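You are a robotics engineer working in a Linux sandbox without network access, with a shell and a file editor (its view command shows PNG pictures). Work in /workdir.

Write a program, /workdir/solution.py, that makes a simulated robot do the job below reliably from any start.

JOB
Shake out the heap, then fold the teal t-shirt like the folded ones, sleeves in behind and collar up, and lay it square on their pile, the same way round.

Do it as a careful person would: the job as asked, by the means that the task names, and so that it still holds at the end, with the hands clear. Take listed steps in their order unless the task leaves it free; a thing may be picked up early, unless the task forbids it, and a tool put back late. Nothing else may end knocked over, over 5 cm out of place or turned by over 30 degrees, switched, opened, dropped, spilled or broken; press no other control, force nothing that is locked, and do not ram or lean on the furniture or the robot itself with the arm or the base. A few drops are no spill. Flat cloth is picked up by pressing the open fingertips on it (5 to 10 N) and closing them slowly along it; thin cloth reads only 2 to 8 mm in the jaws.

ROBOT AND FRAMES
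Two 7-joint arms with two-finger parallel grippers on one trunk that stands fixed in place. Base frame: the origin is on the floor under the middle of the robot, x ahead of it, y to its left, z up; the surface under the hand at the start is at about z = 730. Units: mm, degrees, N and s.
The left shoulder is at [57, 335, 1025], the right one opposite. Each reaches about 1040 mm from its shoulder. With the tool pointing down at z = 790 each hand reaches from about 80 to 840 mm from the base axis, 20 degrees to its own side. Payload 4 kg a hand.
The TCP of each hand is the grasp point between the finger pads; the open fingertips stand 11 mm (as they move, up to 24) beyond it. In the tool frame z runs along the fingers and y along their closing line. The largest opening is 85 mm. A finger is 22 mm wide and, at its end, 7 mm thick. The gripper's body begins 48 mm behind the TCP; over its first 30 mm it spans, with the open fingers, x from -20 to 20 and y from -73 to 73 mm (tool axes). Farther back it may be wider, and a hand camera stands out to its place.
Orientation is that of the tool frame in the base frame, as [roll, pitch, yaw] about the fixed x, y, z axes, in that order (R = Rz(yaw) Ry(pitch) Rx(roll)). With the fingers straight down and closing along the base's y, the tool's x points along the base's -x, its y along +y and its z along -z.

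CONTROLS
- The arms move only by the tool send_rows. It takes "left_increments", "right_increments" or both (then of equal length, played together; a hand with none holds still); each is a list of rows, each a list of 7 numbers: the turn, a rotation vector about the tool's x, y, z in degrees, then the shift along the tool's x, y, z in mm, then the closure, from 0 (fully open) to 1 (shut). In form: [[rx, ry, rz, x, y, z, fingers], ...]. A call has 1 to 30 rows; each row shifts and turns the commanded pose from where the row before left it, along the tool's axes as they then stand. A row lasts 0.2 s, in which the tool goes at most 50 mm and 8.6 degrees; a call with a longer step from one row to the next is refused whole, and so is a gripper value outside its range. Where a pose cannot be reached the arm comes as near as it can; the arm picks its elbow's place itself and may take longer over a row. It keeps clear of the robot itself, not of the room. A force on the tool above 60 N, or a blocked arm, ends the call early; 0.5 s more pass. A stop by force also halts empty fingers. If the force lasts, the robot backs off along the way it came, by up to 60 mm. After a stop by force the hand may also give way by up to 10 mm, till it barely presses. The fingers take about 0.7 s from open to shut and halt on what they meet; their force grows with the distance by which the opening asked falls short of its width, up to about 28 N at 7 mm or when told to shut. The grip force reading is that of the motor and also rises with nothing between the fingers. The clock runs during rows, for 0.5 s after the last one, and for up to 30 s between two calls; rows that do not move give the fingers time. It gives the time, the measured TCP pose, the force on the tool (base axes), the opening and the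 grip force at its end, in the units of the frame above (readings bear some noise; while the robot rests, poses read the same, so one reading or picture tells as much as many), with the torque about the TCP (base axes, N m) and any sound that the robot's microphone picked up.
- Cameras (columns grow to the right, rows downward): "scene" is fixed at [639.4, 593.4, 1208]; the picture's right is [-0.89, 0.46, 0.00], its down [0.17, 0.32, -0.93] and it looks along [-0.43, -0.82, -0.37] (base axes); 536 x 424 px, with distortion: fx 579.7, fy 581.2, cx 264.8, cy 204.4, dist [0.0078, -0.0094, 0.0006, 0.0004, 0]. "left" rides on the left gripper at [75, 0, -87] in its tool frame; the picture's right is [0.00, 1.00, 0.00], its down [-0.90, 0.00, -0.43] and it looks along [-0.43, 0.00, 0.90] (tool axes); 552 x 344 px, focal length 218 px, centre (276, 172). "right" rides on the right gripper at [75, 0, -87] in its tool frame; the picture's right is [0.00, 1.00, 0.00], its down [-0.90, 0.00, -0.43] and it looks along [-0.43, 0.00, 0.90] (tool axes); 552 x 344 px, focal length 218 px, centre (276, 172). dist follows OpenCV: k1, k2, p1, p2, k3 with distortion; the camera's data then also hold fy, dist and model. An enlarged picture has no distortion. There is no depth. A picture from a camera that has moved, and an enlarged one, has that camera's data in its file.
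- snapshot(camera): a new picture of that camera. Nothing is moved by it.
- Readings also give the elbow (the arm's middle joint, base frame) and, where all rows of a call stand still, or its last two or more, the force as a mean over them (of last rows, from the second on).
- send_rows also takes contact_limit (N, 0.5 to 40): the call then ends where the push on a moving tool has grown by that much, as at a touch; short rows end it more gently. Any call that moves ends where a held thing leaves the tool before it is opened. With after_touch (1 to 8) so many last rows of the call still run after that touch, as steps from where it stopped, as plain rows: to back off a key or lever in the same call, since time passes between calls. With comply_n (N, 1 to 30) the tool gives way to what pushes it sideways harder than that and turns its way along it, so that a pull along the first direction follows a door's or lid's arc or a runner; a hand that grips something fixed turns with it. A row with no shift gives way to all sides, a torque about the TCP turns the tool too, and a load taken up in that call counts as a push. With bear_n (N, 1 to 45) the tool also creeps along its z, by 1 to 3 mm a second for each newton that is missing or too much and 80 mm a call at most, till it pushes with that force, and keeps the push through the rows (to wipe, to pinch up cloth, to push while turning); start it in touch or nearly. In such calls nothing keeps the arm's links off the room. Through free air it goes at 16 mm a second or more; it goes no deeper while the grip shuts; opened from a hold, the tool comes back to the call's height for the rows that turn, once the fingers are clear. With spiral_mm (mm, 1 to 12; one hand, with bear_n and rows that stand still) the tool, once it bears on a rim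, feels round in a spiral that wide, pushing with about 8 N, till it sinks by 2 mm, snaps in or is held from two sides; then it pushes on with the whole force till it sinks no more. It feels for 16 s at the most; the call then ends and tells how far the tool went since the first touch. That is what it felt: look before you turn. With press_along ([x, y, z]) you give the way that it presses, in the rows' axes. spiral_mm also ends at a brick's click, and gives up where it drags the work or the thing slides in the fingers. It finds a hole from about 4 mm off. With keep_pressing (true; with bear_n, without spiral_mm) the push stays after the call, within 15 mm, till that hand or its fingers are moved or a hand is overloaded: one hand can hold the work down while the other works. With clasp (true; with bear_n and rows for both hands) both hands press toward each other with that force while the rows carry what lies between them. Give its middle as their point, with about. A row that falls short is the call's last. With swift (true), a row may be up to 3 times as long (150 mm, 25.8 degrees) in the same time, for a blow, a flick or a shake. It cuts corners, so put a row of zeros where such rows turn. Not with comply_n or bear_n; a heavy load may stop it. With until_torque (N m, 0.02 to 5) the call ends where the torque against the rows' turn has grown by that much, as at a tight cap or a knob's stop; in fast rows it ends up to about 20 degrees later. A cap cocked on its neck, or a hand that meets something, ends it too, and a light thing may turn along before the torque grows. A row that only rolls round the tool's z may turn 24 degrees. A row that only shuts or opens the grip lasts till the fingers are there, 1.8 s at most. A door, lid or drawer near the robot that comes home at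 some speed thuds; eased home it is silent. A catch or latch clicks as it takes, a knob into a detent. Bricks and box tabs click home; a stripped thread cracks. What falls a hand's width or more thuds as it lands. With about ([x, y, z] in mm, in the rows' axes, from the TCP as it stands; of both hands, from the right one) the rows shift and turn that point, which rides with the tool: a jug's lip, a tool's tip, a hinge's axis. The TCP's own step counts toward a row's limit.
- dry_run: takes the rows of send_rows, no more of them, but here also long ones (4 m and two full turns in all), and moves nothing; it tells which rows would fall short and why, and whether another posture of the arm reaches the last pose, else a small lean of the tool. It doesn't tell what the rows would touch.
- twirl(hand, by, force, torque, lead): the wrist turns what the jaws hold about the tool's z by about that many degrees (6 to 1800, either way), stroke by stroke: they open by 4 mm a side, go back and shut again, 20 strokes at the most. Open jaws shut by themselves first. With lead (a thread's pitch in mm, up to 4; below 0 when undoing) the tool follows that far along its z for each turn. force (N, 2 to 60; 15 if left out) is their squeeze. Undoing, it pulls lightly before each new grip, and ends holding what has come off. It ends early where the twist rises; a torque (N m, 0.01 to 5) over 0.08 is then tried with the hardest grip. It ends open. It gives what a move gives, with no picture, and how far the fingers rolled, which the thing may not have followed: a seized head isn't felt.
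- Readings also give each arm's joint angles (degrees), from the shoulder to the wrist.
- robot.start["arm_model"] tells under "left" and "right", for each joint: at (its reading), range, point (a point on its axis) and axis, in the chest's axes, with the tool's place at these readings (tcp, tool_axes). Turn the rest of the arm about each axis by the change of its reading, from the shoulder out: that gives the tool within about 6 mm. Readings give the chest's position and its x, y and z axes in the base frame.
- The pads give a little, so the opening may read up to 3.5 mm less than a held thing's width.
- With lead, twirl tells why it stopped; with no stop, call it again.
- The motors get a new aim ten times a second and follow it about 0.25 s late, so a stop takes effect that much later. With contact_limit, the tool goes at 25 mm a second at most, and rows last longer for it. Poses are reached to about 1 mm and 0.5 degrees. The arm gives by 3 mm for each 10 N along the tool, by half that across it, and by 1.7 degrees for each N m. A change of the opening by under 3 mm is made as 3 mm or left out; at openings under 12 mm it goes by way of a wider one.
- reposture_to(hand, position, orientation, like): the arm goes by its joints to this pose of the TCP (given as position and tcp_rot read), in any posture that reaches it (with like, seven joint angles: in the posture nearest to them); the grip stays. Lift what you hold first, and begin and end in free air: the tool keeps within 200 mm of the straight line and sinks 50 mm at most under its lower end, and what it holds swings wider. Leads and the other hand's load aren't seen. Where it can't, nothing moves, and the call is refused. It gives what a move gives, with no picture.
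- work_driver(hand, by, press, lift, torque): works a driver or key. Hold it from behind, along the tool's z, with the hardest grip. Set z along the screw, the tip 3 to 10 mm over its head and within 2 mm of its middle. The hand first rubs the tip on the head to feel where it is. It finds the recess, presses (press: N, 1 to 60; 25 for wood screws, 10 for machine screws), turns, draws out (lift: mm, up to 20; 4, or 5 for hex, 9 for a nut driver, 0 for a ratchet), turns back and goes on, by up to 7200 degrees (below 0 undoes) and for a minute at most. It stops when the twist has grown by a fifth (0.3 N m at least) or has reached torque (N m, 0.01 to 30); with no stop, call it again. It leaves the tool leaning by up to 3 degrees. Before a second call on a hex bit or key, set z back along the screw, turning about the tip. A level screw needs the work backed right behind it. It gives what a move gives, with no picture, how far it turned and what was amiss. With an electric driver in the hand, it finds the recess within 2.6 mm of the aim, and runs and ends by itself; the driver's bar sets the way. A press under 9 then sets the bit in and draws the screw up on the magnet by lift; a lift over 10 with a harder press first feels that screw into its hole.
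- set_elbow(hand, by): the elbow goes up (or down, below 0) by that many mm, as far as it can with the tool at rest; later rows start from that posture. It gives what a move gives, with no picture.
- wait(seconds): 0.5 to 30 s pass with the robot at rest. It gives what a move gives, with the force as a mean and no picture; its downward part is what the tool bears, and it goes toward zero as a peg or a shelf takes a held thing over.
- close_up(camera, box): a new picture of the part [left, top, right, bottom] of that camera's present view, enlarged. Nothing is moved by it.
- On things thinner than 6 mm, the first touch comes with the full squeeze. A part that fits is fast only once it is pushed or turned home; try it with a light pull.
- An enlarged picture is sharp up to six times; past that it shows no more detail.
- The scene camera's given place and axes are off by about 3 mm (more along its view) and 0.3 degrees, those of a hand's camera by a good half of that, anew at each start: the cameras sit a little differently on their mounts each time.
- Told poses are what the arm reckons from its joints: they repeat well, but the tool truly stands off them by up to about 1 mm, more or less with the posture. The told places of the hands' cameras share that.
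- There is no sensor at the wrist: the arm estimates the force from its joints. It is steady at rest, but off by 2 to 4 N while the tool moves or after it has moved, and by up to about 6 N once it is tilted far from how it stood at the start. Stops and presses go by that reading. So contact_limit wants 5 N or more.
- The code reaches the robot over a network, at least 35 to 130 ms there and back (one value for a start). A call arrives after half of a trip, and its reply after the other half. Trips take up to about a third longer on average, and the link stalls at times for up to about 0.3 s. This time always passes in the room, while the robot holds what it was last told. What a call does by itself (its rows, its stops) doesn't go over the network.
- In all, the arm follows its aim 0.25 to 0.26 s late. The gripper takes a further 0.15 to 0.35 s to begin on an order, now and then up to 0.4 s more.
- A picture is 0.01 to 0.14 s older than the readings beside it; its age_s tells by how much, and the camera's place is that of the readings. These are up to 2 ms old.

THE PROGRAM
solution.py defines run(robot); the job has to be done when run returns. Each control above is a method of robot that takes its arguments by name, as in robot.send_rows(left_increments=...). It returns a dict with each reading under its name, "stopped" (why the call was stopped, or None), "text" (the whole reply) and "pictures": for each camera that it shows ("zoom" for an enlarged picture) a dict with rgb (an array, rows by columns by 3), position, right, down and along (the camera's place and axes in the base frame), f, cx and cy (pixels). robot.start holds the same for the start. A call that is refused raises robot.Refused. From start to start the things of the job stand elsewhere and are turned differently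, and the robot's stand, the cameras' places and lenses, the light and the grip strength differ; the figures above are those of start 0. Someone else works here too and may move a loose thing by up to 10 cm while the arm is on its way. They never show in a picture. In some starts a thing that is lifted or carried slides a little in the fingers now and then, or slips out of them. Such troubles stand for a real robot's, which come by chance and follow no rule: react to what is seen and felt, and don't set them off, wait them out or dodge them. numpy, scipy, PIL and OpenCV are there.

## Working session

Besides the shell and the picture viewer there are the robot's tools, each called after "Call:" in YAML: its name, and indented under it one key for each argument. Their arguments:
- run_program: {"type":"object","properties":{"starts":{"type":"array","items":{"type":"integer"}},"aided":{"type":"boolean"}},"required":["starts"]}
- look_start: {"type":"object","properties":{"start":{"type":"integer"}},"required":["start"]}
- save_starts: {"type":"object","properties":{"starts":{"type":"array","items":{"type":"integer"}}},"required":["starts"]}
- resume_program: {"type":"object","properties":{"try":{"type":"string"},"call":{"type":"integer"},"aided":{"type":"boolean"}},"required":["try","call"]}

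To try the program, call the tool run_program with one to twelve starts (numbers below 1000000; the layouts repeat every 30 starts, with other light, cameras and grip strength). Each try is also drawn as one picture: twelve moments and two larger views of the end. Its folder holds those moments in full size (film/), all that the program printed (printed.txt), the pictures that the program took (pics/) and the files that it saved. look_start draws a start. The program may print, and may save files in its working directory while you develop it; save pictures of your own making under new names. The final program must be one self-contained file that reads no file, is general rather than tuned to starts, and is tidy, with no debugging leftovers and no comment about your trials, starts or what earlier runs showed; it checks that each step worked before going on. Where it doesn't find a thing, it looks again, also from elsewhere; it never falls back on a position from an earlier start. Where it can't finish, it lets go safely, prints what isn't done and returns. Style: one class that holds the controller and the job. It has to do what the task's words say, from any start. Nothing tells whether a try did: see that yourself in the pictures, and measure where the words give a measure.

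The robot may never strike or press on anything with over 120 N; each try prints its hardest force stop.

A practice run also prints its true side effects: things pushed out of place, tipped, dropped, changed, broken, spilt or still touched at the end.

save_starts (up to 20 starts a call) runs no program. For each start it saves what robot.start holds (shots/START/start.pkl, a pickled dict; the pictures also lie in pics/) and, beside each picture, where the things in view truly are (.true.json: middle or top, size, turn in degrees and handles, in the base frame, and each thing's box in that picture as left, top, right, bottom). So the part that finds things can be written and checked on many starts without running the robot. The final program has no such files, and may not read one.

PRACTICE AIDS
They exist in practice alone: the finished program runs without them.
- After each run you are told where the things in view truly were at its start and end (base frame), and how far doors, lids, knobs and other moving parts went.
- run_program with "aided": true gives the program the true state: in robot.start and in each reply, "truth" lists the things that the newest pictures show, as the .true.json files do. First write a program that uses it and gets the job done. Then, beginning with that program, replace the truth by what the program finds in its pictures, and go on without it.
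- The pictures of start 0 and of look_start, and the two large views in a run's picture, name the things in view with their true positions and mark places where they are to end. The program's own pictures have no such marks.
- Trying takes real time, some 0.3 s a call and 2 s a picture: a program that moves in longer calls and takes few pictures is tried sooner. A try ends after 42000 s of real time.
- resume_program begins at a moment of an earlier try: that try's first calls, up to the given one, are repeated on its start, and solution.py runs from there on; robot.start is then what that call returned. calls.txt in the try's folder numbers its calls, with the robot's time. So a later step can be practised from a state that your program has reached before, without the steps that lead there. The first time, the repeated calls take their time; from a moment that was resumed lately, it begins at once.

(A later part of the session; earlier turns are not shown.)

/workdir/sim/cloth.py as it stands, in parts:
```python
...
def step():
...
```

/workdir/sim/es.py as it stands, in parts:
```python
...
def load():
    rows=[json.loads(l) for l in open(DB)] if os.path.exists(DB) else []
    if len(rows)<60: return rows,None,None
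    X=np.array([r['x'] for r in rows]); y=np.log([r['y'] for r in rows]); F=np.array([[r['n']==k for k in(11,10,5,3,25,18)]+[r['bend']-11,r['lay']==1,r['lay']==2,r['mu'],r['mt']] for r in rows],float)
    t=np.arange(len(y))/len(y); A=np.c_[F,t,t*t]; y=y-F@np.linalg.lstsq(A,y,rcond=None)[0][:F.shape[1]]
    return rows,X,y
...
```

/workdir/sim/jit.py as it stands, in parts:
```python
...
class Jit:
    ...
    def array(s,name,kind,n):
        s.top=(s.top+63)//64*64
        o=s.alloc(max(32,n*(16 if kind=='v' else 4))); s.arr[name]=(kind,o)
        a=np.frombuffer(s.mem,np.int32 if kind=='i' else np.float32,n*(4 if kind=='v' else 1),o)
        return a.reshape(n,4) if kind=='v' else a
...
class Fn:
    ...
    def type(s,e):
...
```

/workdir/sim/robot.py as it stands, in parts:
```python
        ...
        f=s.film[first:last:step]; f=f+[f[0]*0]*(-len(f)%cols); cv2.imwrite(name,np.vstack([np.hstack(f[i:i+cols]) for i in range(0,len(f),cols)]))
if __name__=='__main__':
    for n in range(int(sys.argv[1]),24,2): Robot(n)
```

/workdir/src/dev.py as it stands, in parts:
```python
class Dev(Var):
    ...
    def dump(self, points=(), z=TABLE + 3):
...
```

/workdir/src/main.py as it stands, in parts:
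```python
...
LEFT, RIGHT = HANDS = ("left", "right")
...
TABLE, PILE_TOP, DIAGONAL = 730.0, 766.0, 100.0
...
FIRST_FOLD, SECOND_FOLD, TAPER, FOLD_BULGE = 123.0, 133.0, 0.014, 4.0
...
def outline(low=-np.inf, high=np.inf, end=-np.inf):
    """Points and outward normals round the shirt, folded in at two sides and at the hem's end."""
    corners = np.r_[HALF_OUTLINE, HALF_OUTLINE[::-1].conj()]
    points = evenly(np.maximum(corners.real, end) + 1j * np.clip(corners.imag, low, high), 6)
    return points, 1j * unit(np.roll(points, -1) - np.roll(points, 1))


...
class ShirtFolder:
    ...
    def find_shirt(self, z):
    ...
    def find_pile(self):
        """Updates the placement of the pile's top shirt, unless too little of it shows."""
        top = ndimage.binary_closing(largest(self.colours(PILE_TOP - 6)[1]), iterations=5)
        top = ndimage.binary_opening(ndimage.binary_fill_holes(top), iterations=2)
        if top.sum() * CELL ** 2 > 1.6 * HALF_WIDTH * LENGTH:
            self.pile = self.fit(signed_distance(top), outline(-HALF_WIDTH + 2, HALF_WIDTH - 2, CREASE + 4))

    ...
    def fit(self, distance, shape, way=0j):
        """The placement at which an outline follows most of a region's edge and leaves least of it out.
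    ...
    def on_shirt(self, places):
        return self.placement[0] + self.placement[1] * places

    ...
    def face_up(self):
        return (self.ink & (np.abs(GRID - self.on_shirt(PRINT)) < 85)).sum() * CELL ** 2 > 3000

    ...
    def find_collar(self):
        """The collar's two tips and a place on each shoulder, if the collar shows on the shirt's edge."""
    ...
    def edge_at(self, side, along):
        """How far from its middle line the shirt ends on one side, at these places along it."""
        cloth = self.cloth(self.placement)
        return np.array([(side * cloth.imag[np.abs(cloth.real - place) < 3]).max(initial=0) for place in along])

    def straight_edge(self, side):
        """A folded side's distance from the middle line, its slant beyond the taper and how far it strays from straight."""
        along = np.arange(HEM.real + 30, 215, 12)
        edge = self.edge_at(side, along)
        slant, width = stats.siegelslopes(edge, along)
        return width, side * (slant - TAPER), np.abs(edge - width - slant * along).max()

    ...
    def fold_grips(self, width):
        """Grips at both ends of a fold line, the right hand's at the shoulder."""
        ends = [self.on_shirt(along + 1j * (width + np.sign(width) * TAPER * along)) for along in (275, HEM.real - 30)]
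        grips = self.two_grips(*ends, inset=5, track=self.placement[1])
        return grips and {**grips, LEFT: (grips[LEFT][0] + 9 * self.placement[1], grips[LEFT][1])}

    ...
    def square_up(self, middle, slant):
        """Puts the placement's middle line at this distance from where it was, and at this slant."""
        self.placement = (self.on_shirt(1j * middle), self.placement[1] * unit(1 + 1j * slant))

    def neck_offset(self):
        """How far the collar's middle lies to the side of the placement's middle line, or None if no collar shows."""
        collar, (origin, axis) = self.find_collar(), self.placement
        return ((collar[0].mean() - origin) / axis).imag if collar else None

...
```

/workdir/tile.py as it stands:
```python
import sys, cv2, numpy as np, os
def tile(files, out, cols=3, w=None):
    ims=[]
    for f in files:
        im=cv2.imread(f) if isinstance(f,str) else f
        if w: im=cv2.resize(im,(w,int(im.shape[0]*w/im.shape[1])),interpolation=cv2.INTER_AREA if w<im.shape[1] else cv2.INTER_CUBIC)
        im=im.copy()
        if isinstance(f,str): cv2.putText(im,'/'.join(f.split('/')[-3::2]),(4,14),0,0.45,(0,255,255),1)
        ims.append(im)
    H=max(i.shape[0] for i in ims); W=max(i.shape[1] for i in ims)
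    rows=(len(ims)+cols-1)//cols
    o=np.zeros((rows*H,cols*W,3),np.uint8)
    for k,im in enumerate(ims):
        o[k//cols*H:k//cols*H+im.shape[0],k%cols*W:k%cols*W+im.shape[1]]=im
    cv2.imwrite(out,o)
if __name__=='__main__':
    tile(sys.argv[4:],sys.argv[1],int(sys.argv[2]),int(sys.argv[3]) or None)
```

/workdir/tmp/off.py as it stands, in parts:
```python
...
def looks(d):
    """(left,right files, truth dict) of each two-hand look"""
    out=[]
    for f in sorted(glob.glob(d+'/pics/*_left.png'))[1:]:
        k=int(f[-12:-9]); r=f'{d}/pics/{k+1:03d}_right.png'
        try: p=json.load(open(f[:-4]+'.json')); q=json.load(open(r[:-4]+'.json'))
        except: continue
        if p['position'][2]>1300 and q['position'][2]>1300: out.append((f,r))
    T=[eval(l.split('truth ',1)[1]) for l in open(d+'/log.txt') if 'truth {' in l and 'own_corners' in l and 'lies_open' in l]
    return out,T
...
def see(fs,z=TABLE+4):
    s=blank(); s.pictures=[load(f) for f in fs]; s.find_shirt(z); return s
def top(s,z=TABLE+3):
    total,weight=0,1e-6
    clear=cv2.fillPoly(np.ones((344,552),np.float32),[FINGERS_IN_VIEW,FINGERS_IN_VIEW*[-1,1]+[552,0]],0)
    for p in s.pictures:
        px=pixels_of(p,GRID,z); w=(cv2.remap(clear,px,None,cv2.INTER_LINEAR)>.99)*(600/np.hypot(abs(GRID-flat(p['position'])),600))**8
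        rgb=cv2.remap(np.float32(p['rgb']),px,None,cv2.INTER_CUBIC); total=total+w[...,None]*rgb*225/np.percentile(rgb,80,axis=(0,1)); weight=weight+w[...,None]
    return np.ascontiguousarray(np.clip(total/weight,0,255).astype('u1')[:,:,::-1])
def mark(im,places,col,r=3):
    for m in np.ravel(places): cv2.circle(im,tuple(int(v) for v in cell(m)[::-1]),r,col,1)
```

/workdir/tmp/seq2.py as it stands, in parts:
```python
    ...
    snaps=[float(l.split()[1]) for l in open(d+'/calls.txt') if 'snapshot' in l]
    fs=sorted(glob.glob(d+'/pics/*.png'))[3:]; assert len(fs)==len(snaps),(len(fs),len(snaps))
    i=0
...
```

View /workdir/tmp/a.png

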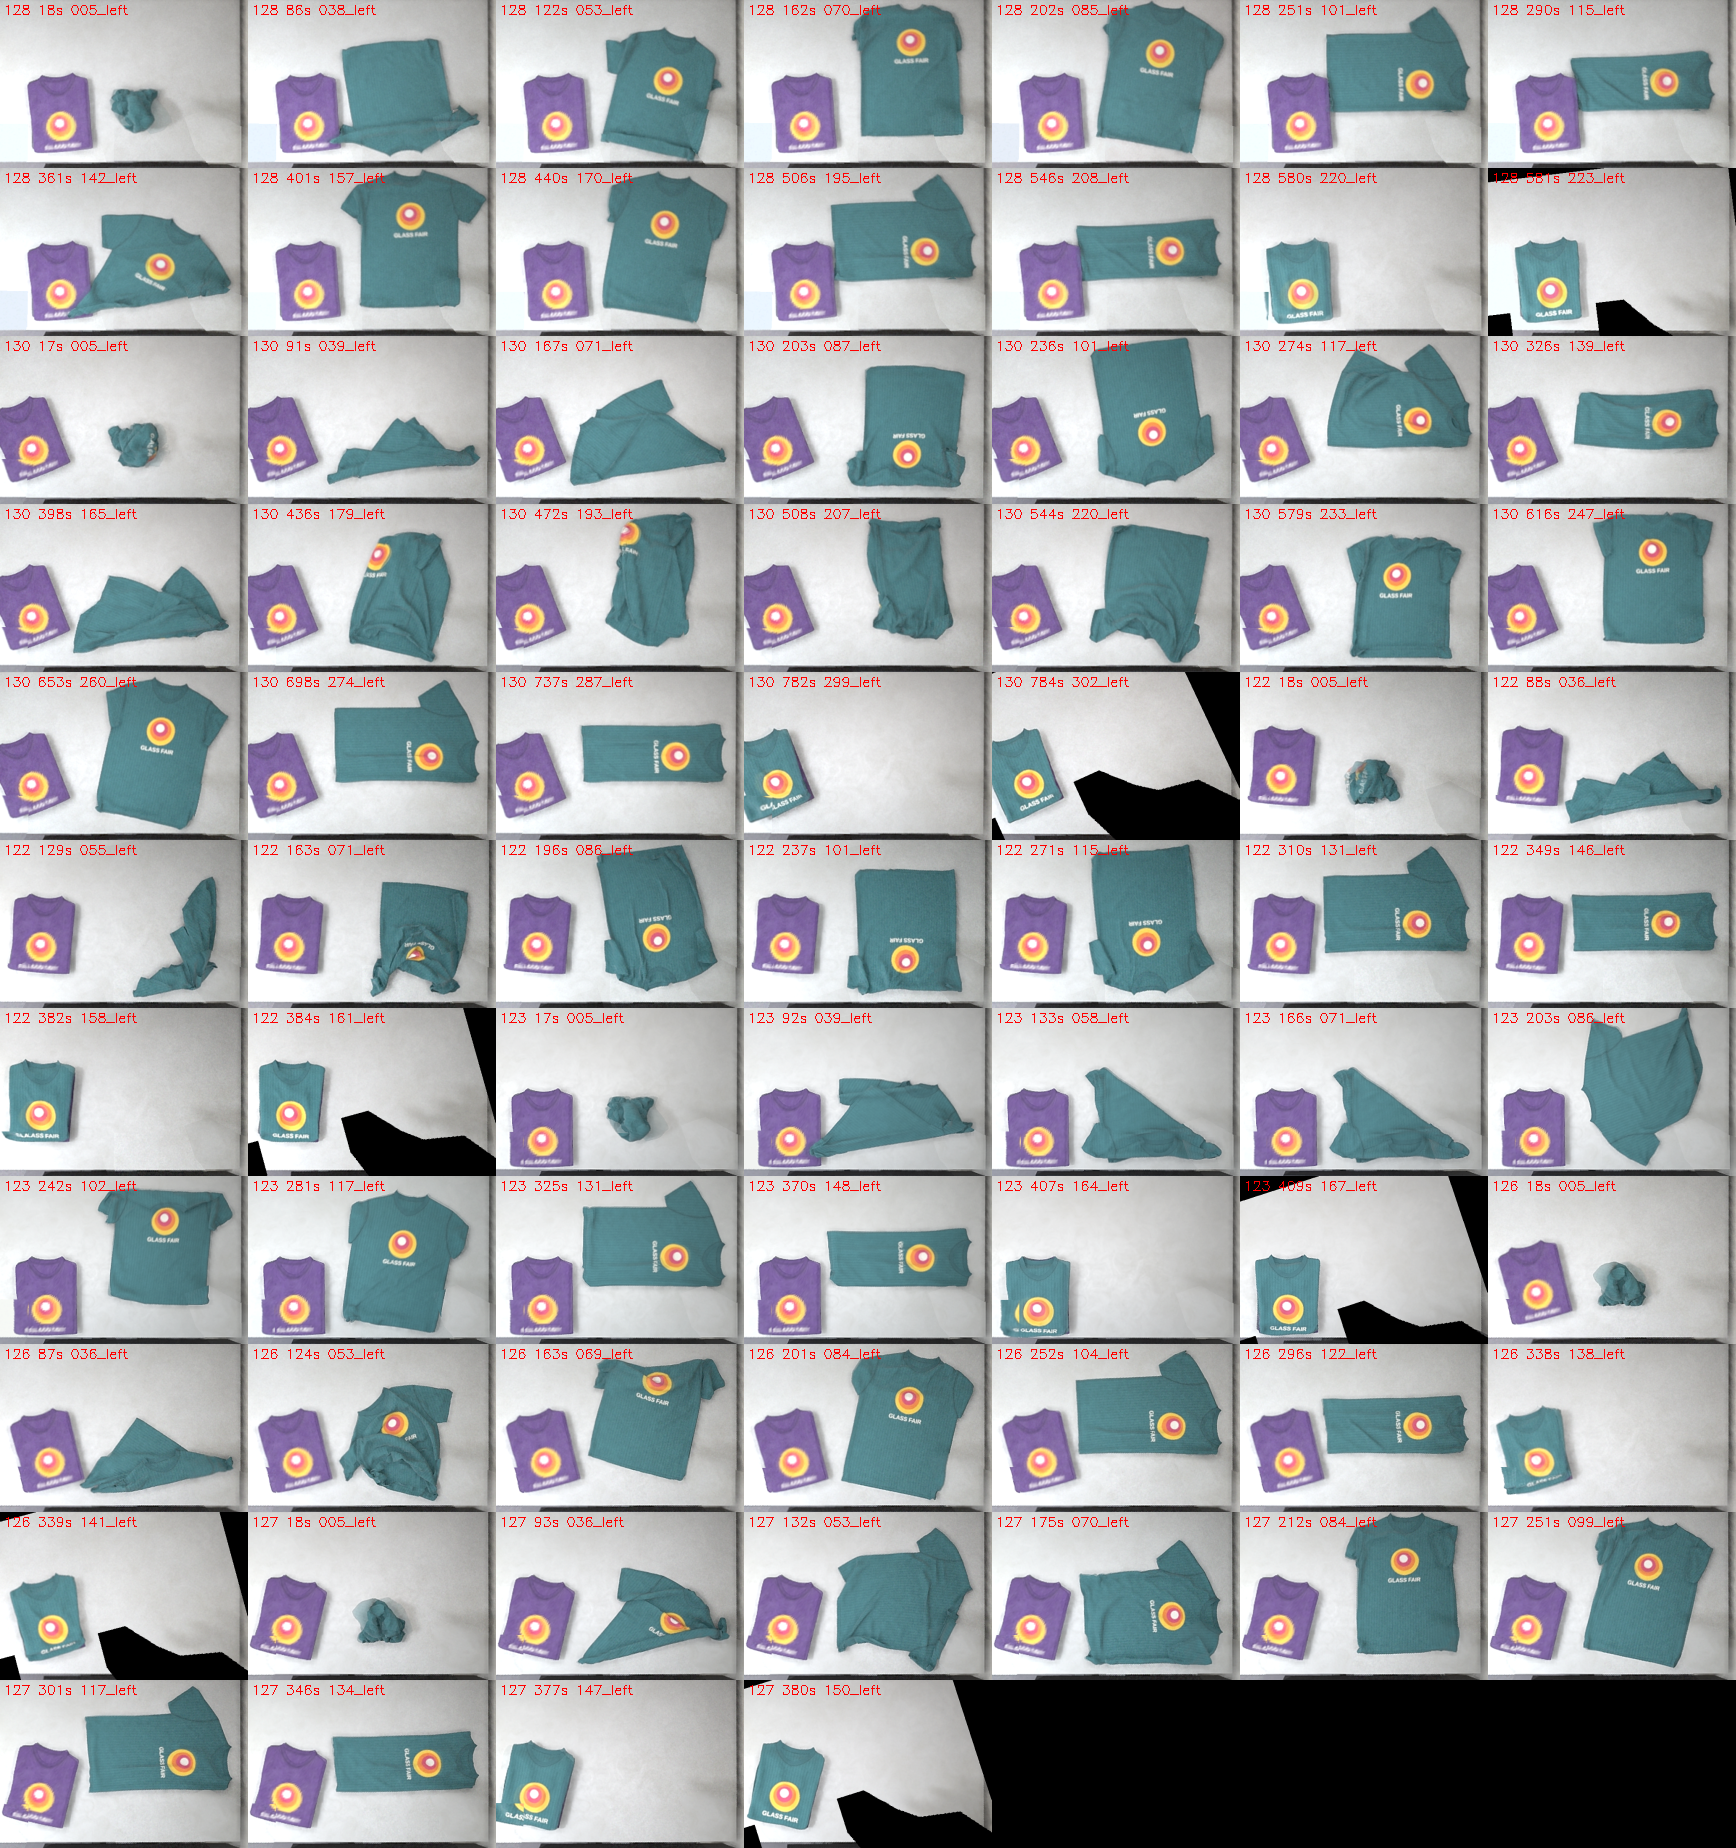

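```bash
cd /workdir/tmp; cat > st16.py <<'E'
from off import *
def pair(n,k,run='016'):
    d=f'/workdir/runs/{run}_start{n}/pics/'; s=see((d+f'{k:03d}_left.png',d+f'{k+1:03d}_right.png')); s.find_pile(); s.aim={h:np.array([0,0,0,0,0,0,85.]) for h in HANDS}; s.lays=[]; return s
def view(s,txt,k=1.0,pts=()):
    im=top(s); im=np.clip(255*(im/255.)**.7,0,255).astype('u1')
    for p in pts: mark(im,p,(0,0,255),1)
    im=cv2.resize(im[::-1,::-1][20:420,200:650],None,fx=k,fy=k,interpolation=cv2.INTER_CUBIC); cv2.putText(im,txt,(3,14),0,.5,(0,0,255),1); return im
E
cat > r16.py <<'E'
from st16 import *
ims=[]
for n,k in [(121,90),(121,193),(121,360),(128,101),(128,195),(130,117),(130,274),(126,104),(125,333),(122,131),(123,131),(127,117)]:
    s=pair(n,k); edge=FIRST_FOLD+FOLD_BULGE; s.placement=s.fit(s.distance,outline(-edge),-1j); w,sl,st=s.straight_edge(-1); s.square_up(edge-w,sl); g=s.fold_grips(SECOND_FOLD)
    print('F1',n,k,'width',round(w-edge),'stray',round(st),'neck',s.neck_offset() and round(s.neck_offset()),s.face_up(),bool(g),'free side',s.edge_at(1,np.array([-360,-250,-100,-30])).round())
    ims.append(view(s,f'{n} {k}',1,[s.on_shirt(outline(-edge)[0])]))
for n,k in [(128,115),(130,139),(121,377),(126,122)]:
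    s=pair(n,k); s.placement=s.fit(s.distance,outline(-FIRST_FOLD-FOLD_BULGE,SECOND_FOLD),-1j); ws,sl,st=zip(*(s.straight_edge(sd) for sd in (1,-1)))
    print('F2',n,k,np.round(ws),np.round(sl,3),np.round(st),round(sum(ws)-FIRST_FOLD-SECOND_FOLD-2*FOLD_BULGE)); ims.append(view(s,f'{n} {k}'))
tile(ims,'a.png',4)
E
python3 r16.py
```

```text
F1 121 90 width 26 stray 6 neck 21 True True free side [242. 249. 250. 255.]
F1 121 193 width -1 stray 5 neck 25 True True free side [161. 338. 276. 260.]
F1 121 360 width 3 stray 6 neck 17 True True free side [236. 237. 240. 245.]
F1 128 101 width 2 stray 8 neck -2 True True free side [241. 244. 239. 239.]
F1 128 195 width 3 stray 10 neck -12 True True free side [243. 243. 238. 237.]
F1 130 117 width -1 stray 7 neck -2 True True free side [143. 339. 258. 226.]
F1 130 274 width -5 stray 11 neck -22 True True free side [219. 219. 216. 218.]
F1 126 104 width 1 stray 6 neck -9 True True free side [224. 231. 232. 235.]
F1 125 333 width 1 stray 8 neck -4 True True free side [238. 235. 231. 232.]
F1 122 131 width 0 stray 6 neck -8 True True free side [233. 232. 232. 232.]
F1 123 131 width 2 stray 6 neck -13 True True free side [242. 245. 243. 244.]
F1 127 117 width 0 stray 7 neck -10 True True free side [229. 229. 226. 230.]
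F2 128 115 [130. 125.] [-0.015  0.   ] [ 9. 48.] -9
F2 130 139 [130. 124.] [-0.029 -0.001] [20. 18.] -10
F2 121 377 [136. 135.] [-0.012 -0.003] [4. 9.] 7
F2 126 122 [132. 127.] [-0.012  0.004] [5. 2.] -5
```

View /workdir/tmp/a.png

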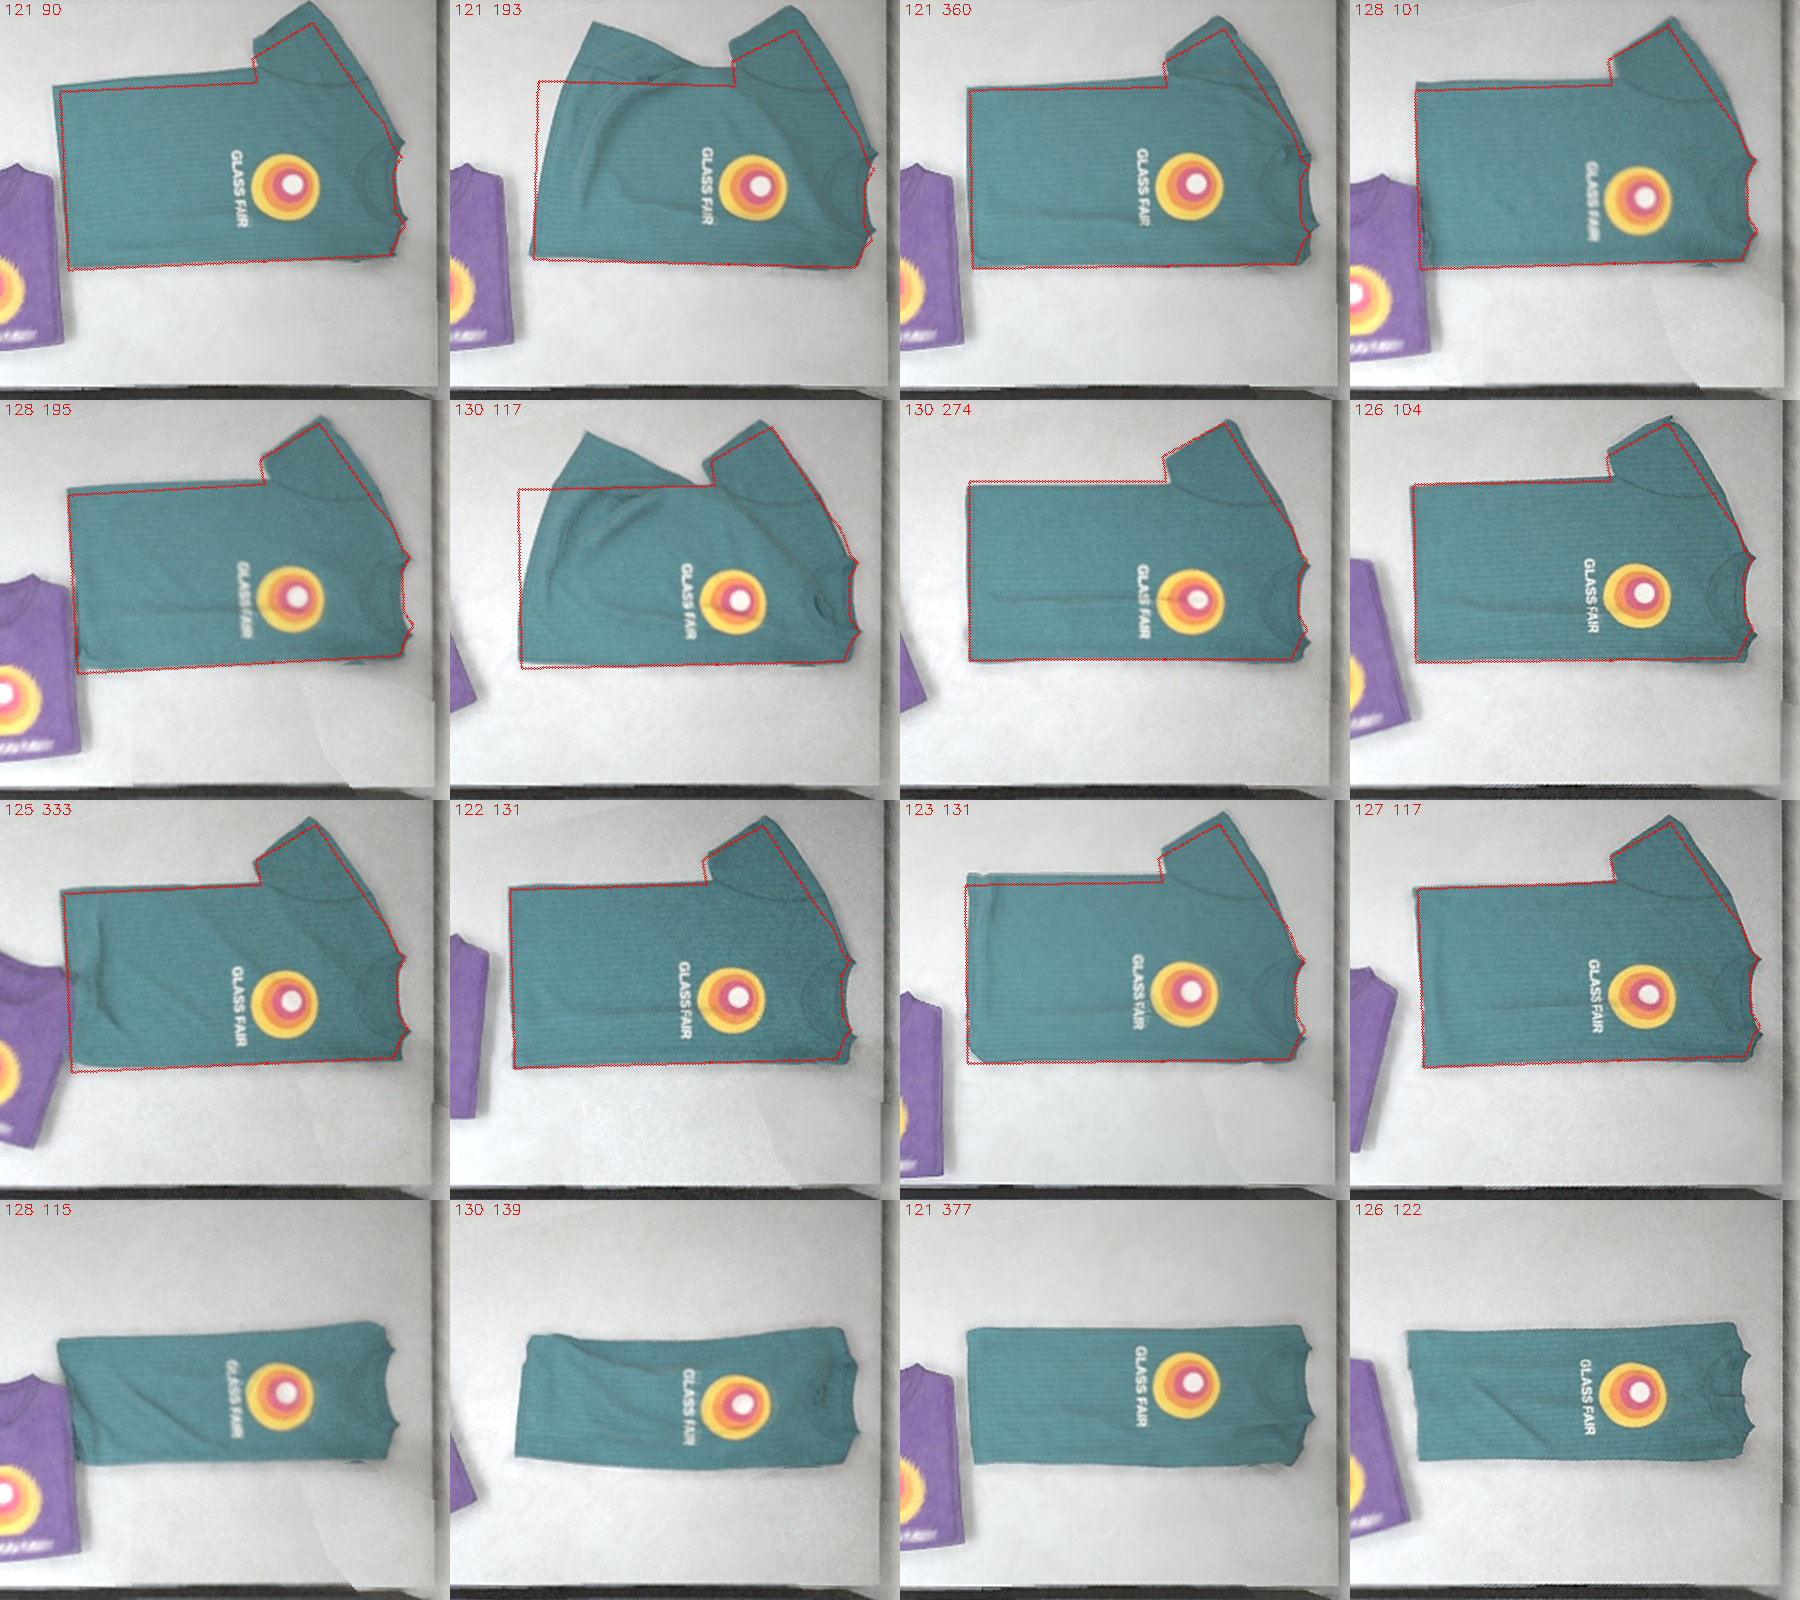

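```bash
cd /workdir/tmp; cat > f1calls.py <<'E'
import sys,glob
def show(n,t0,t1):
    L=[l.split() for l in open(f'/workdir/runs/016_start{n}/calls.txt')]; prev=0; out=[]
    for l in L:
        t=float(l[1])
        if t0<t<=t1 and l[3]!='snapshot': out.append(f'{l[3][:1]}{t-prev:.1f}')
        prev=t
    print(n,t0,' '.join(out))
for a in [(121,171,218),(121,443,504),(121,940,979),(130,237,275),(130,654,699),(128,203,252),(128,441,507),(126,202,253),(125,811,854),(122,272,311),(123,282,326),(127,252,302)]: show(*a)
E
python3 f1calls.py; python3 - <<'E'
import numpy as np, json
P={int(k):v for k,v in json.load(open('/workdir/sim/piles.json')).items()}
D={120:[(558,430),(594,370),(528,445),(515,343),(626,405)],121:[(573,474),(582,386),(505,450),(476,348),(605,456)],122:[(623,490),(650,406),(557,480),(557,405),(679,456)],123:[(512,476),(528,387),(428,428),(454,375),(547,440)],124:[(539,546),(532,435),(486,554),(455,428),(578,472)],125:[(603,418),(605,298),(570,434),(505,315),(638,350)],126:[(552,523),(603,429),(544,500),(504,395),(614,473)],127:[(582,488),(572,395),(530,480),(490,390),(620,420)],128:[(532,439),(544,353),(482,449),(487,330),(589,390)],129:[(586,519),(585,426),(543,509),(507,435),(641,432)],130:[(534,603),(611,536),(525,604),(543,505),(632,577)],131:[(556,496),(573,421),(502,481),(504,381),(627,434)]}
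for n,v in D.items():
    x,y,a=P[n%30][:3]; q=(np.array([complex(*p) for p in v])-complex(x,y))/np.exp(1j*np.radians(a))
    print(n,'hem',q[:2].round(),'mid',round(q[:2].imag.mean()),'cuffs',q[2:4].round(),'neck',q[4].round())
E
```

```text
121 171 r10.5 r3.8 s1.5 s3.1 s2.1 s3.7 s1.8 s7.1 r4.3 r7.4 s2.1
121 443 r10.5 r3.7 s1.5 s3.2 s1.3 s1.3 s3.2 s1.4 s1.9 s2.5 s1.4 s1.2 s2.4 s3.4 s2.1 s7.0 r3.8 r7.4 s1.4
121 940 r3.7 r4.1 s1.4 s3.6 s3.9 s1.9 s7.1 r4.6 r6.5 s1.5
130 237 r3.8 r3.9 s1.3 s3.1 s1.6 s3.9 s1.6 s7.2 r4.0 r6.1 s1.5
130 654 r10.4 r3.7 s1.5 s2.4 s1.6 s3.5 s1.8 s7.0 r4.2 r6.9 s1.5
128 203 r10.6 r3.7 s1.4 s3.2 s2.1 s4.3 s1.8 s7.8 r4.2 r7.5 s1.5
128 441 r10.6 r3.7 s2.2 s2.7 s1.4 s1.3 s3.2 s1.4 s1.3 s3.5 s1.5 s1.2 s2.6 s2.1 s4.3 s1.9 s7.9 r3.9 r7.4 s1.5
126 202 r10.4 r3.7 s1.6 s3.2 s1.4 s1.4 s2.3 s1.6 s3.4 s1.6 s7.2 r4.2 r7.4 s1.5
125 811 r3.8 r4.0 s1.4 s3.1 s1.4 s1.2 s3.1 s3.8 s1.5 s7.3 r4.3 r6.4 s1.4
122 272 r3.5 r4.0 s1.4 s2.7 s1.6 s3.9 s2.0 s7.1 r4.6 r6.3 s1.5
123 282 r10.2 r3.7 s1.4 s2.9 s3.7 s1.5 s7.0 r3.9 r7.4 s1.5
127 252 r10.3 r3.6 s1.7 s3.3 s1.4 s1.2 s2.7 s3.7 s1.8 s7.2 r4.0 r7.4 s1.5
120 hem [ 94.+24.j 126.-39.j] mid -8 cuffs [65.+41.j 45.-60.j] neck (160-6j)
121 hem [131.+50.j 134.-38.j] mid 6 cuffs [61.+31.j 25.-69.j] neck (161+30j)
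122 hem [108.+43.j 142.-39.j] mid 2 cuffs [43.+27.j 49.-48.j] neck (166+14j)
123 hem [124.+31.j 138.-58.j] mid -14 cuffs [39.-16.j 64.-69.j] neck (158-6j)
124 hem [119.+67.j 114.-44.j] mid 12 cuffs [66.+74.j 37.-52.j] neck (159-6j)
125 hem [113.+62.j 152.-51.j] mid 5 cuffs [77.+67.j 52.-66.j] neck (168+8j)
126 hem [112.+57.j 139.-47.j] mid 5 cuffs [99.+36.j 34.-56.j] neck (160-7j)
127 hem [109.+55.j 121.-38.j] mid 9 cuffs [61.+36.j 42.-61.j] neck (162-3j)
128 hem [111.+46.j 116.-40.j] mid 3 cuffs [63.+61.j 57.-58.j] neck (164-7j)
129 hem [107.+60.j 131.-30.j] mid 15 cuffs [68.+38.j 54.-43.j] neck (184-9j)
130 hem [ 86.+52.j 132.-39.j] mid 6 cuffs [78.+56.j 57.-43.j] neck (167-9j)
131 hem [ 98.+67.j 114. -8.j] mid 30 cuffs [44.+53.j 44.-47.j] neck (168+4j)
```

```bash
cd /workdir/tmp; cat > replay.py <<'E'
from off import *
import sys,pickle
def looks16(d):
    snaps=[float(l.split()[1]) for l in open(d+'/calls.txt') if 'snapshot' in l]
    fs=sorted(glob.glob(d+'/pics/*.png'))[3:]; out=[]; i=0
    while i<len(fs):
        f=fs[i]
        if 'left' in f and i+1<len(fs) and 'right' in fs[i+1]: out.append(dict(t=snaps[i],fs=fs[i:i+2],scene=None,single=0)); i+=2; continue
        if 'scene' in f: out[-1]['scene']=f
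        else: out[-1]['single']+=1
        i+=1
    return out
def loadscene(f):
    p=load(f); return p
class Off(ShirtFolder):
    def __init__(s,d):
        s.pile=s.placement=None; s.mishaps=0; s.lays=[]; s.collar_way=0j; s.aim={h:np.array([0,0,0,0,0,0,85.]) for h in HANDS}; s.twist={}
        s.robot=type('R',(),{'start':{'pictures':{'scene':load(d+'/pics/000_scene.png')}},'snapshot':lambda r,camera:{'pictures':{'scene':load(s.look_['scene'] or d+'/pics/000_scene.png')}}})()
    def send(s,*a,**k): pass
    def carry(s,*a): pass
    def take(s,grips,later,span,layered=()): s.grips=grips; s.act='S'; return span
    def hang_and_lay(s,end,*a): s.act+='n' if end.real<600 else 'f'
    def lay_by(s,grips,end,*a,fold=False): s.grips=grips; s.act='F' if fold else 'Hn' if end.real<600 else 'Hf'
    def lay_by_diagonal(s): s.lays,s.collar_way,s.act=[],0j,'D'; return s.spread_out
    def fold_second_side(s):
        s.act='F2'
        if s.look_['single']: return s.lay_by_diagonal()
        return s.lay_on_pile
    def lay_on_pile(s):
        s.act='P'
        if s.look_['single']: return s.lay_by_diagonal()
        return None
if __name__=='__main__':
    run=sys.argv[1]; ims=[]; S=[]
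    for n in eval(sys.argv[2]):
        d=f'/workdir/runs/{run}_start{n}'; s=Off(d); step=s.lay_by_diagonal
        for L in looks16(d):
            if step is None: break
            if (n,round(L['t'])) in ((121,402),(121,442)): step=s.spread_out
            s.look_=L; s.pictures=[load(f) for f in L['fs']]; s.find_shirt(TABLE+4); s.find_pile(); s.grips={}
            spread=step==s.spread_out; before=(list(s.lays),s.collar_way); step=step()
            if not spread: continue
            S.append((n,L,before,s.act))
            col=s.find_collar(); area=s.shirt.sum()*4/1000
            print(n,round(L['t']),before[0][-1:],len(before[0]),'area',round(area),'collar',col is not None,'ink',s.ink.sum()*4,'>',s.act,'span',s.grips and round(abs(s.grips[LEFT][0]-s.grips[RIGHT][0])),'real',('D' if L['single'] else 'S' if L['scene'] else 'H/F'),flush=True)
            im=top(s); im=np.clip(255*(im/255.)**.75,0,255).astype('u1')
            for g in s.grips.values(): mark(im,g[0],(255,255,255),9); mark(im,g[0],(0,0,255),10)
            if col: mark(im,col[0],(0,255,255),4)
            im=cv2.resize(im[::-1,::-1][20:420,175:650],None,fx=.62,fy=.62,interpolation=cv2.INTER_AREA); cv2.putText(im,f'{n} {L["t"]:.0f} > {s.act}',(3,14),0,.5,(0,0,255),1); ims.append(im)
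    tile(ims,'a.png',6); pickle.dump(S,open(f'st_{run}_{sys.argv[3] if len(sys.argv)>3 else 0}.pkl','wb'))
E
python3 replay.py 016 "[121,125,123,130]" a
```

```text
121 90 [] 0 area 169 collar True ink 11028 > Sf span 440 real S
121 131 ['shoulders'] 1 area 284 collar False ink 12532 > Hn span 416 real H/F
121 170 ['hem'] 2 area 311 collar True ink 12352 > F span 620 real H/F
121 287 [] 0 area 216 collar True ink 11472 > Sf span 436 real S
121 325 ['shoulders'] 1 area 311 collar True ink 12336 > Hn span 418 real H/F
121 365 ['hem'] 2 area 315 collar True ink 12512 > F span 621 real H/F
121 402 ['hem'] 2 area 312 collar True ink 12004 > F span 616 real H/F
121 442 ['hem'] 2 area 309 collar True ink 11320 > F span 612 real H/F
121 578 [] 0 area 172 collar False ink 4292 > Hn span 315 real H/F
121 614 ['hem'] 1 area 183 collar False ink 0 > Sn span 266 real S
121 655 ['shoulders'] 2 area 215 collar False ink 5992 > Hf span 230 real H/F
121 689 ['hem'] 3 area 236 collar True ink 10668 > Sn span 263 real S
121 723 ['shoulders'] 4 area 213 collar False ink 10900 > Hf span 239 real H/F
121 758 ['hem'] 5 area 182 collar False ink 9020 > D span {} real D
121 829 [] 0 area 120 collar False ink 5012 > Hn span 305 real H/F
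121 868 ['hem'] 1 area 248 collar False ink 0 > Sn span 357 real S
121 908 ['shoulders'] 2 area 261 collar False ink 10260 > Hf span 400 real H/F
121 939 ['hem'] 3 area 310 collar True ink 12024 > F span 600 real H/F
125 87 [] 0 area 102 collar False ink 0 > Hn span 296 real H/F
125 134 ['hem'] 1 area 170 collar False ink 0 > Sn span 253 real S
125 172 ['shoulders'] 2 area 193 collar False ink 10536 > Hf span 307 real H/F
125 202 ['hem'] 3 area 218 collar False ink 10364 > Sn span 219 real S
125 241 ['shoulders'] 4 area 189 collar True ink 8516 > Hf span 306 real H/F
125 272 ['hem'] 5 area 222 collar True ink 11992 > Sn span 262 real S
125 305 ['shoulders'] 6 area 210 collar True ink 11372 > Sf span 367 real S
125 337 ['shoulders'] 7 area 215 collar True ink 12040 > D span {} real D
125 413 [] 0 area 178 collar True ink 8104 > Sn span 362 real S
125 451 ['shoulders'] 1 area 127 collar True ink 6432 > Sn span 261 real S
125 490 ['shoulders'] 2 area 104 collar True ink 348 > Sn span 316 real S
125 525 ['shoulders'] 3 area 115 collar False ink 104 > Sn span 338 real S
125 561 ['shoulders'] 4 area 114 collar False ink 0 > Sn span 358 real S
125 597 ['shoulders'] 5 area 119 collar False ink 0 > D span {} real D
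125 667 [] 0 area 169 collar True ink 0 > Sn span 411 real S
125 705 ['shoulders'] 1 area 131 collar False ink 132 > Sn span 462 real S
125 742 ['shoulders'] 2 area 143 collar False ink 0 > Sn span 490 real S
125 779 ['shoulders'] 3 area 265 collar False ink 5740 > Hf span 426 real H/F
125 810 ['hem'] 4 area 318 collar True ink 12444 > F span 615 real H/F
123 92 [] 0 area 172 collar True ink 0 > Sn span 438 real S
123 133 ['shoulders'] 1 area 152 collar False ink 0 > Sn span 568 real H/F
123 166 ['shoulders'] 2 area 152 collar False ink 0 > Sn span 497 real H/F
123 203 ['shoulders'] 3 area 277 collar True ink 0 > Sf span 456 real S
123 242 ['shoulders'] 4 area 264 collar False ink 11072 > Hn span 415 real H/F
123 281 ['hem'] 5 area 300 collar True ink 11768 > F span 585 real H/F
130 91 [] 0 area 96 collar False ink 0 > D span {} real D
130 167 [] 0 area 202 collar True ink 0 > Sn span 402 real S
130 203 ['shoulders'] 1 area 266 collar False ink 12144 > Hf span 410 real H/F
130 236 ['hem'] 2 area 314 collar True ink 12432 > F span 612 real H/F
130 398 [] 0 area 175 collar False ink 0 > Hn span 355 real H/F
130 436 ['hem'] 1 area 217 collar False ink 7392 > Sf span 246 real S
130 472 ['shoulders'] 2 area 202 collar True ink 6136 > Sf span 276 real S
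130 508 ['shoulders'] 3 area 182 collar False ink 0 > Hn span 322 real H/F
130 544 ['hem'] 4 area 251 collar False ink 0 > Sn span 379 real S
130 579 ['shoulders'] 5 area 264 collar True ink 11840 > Sf span 412 real S
130 616 ['shoulders'] 6 area 294 collar False ink 11656 > Hn span 416 real H/F
130 653 ['hem'] 7 area 313 collar True ink 12476 > F span 617 real H/F
```

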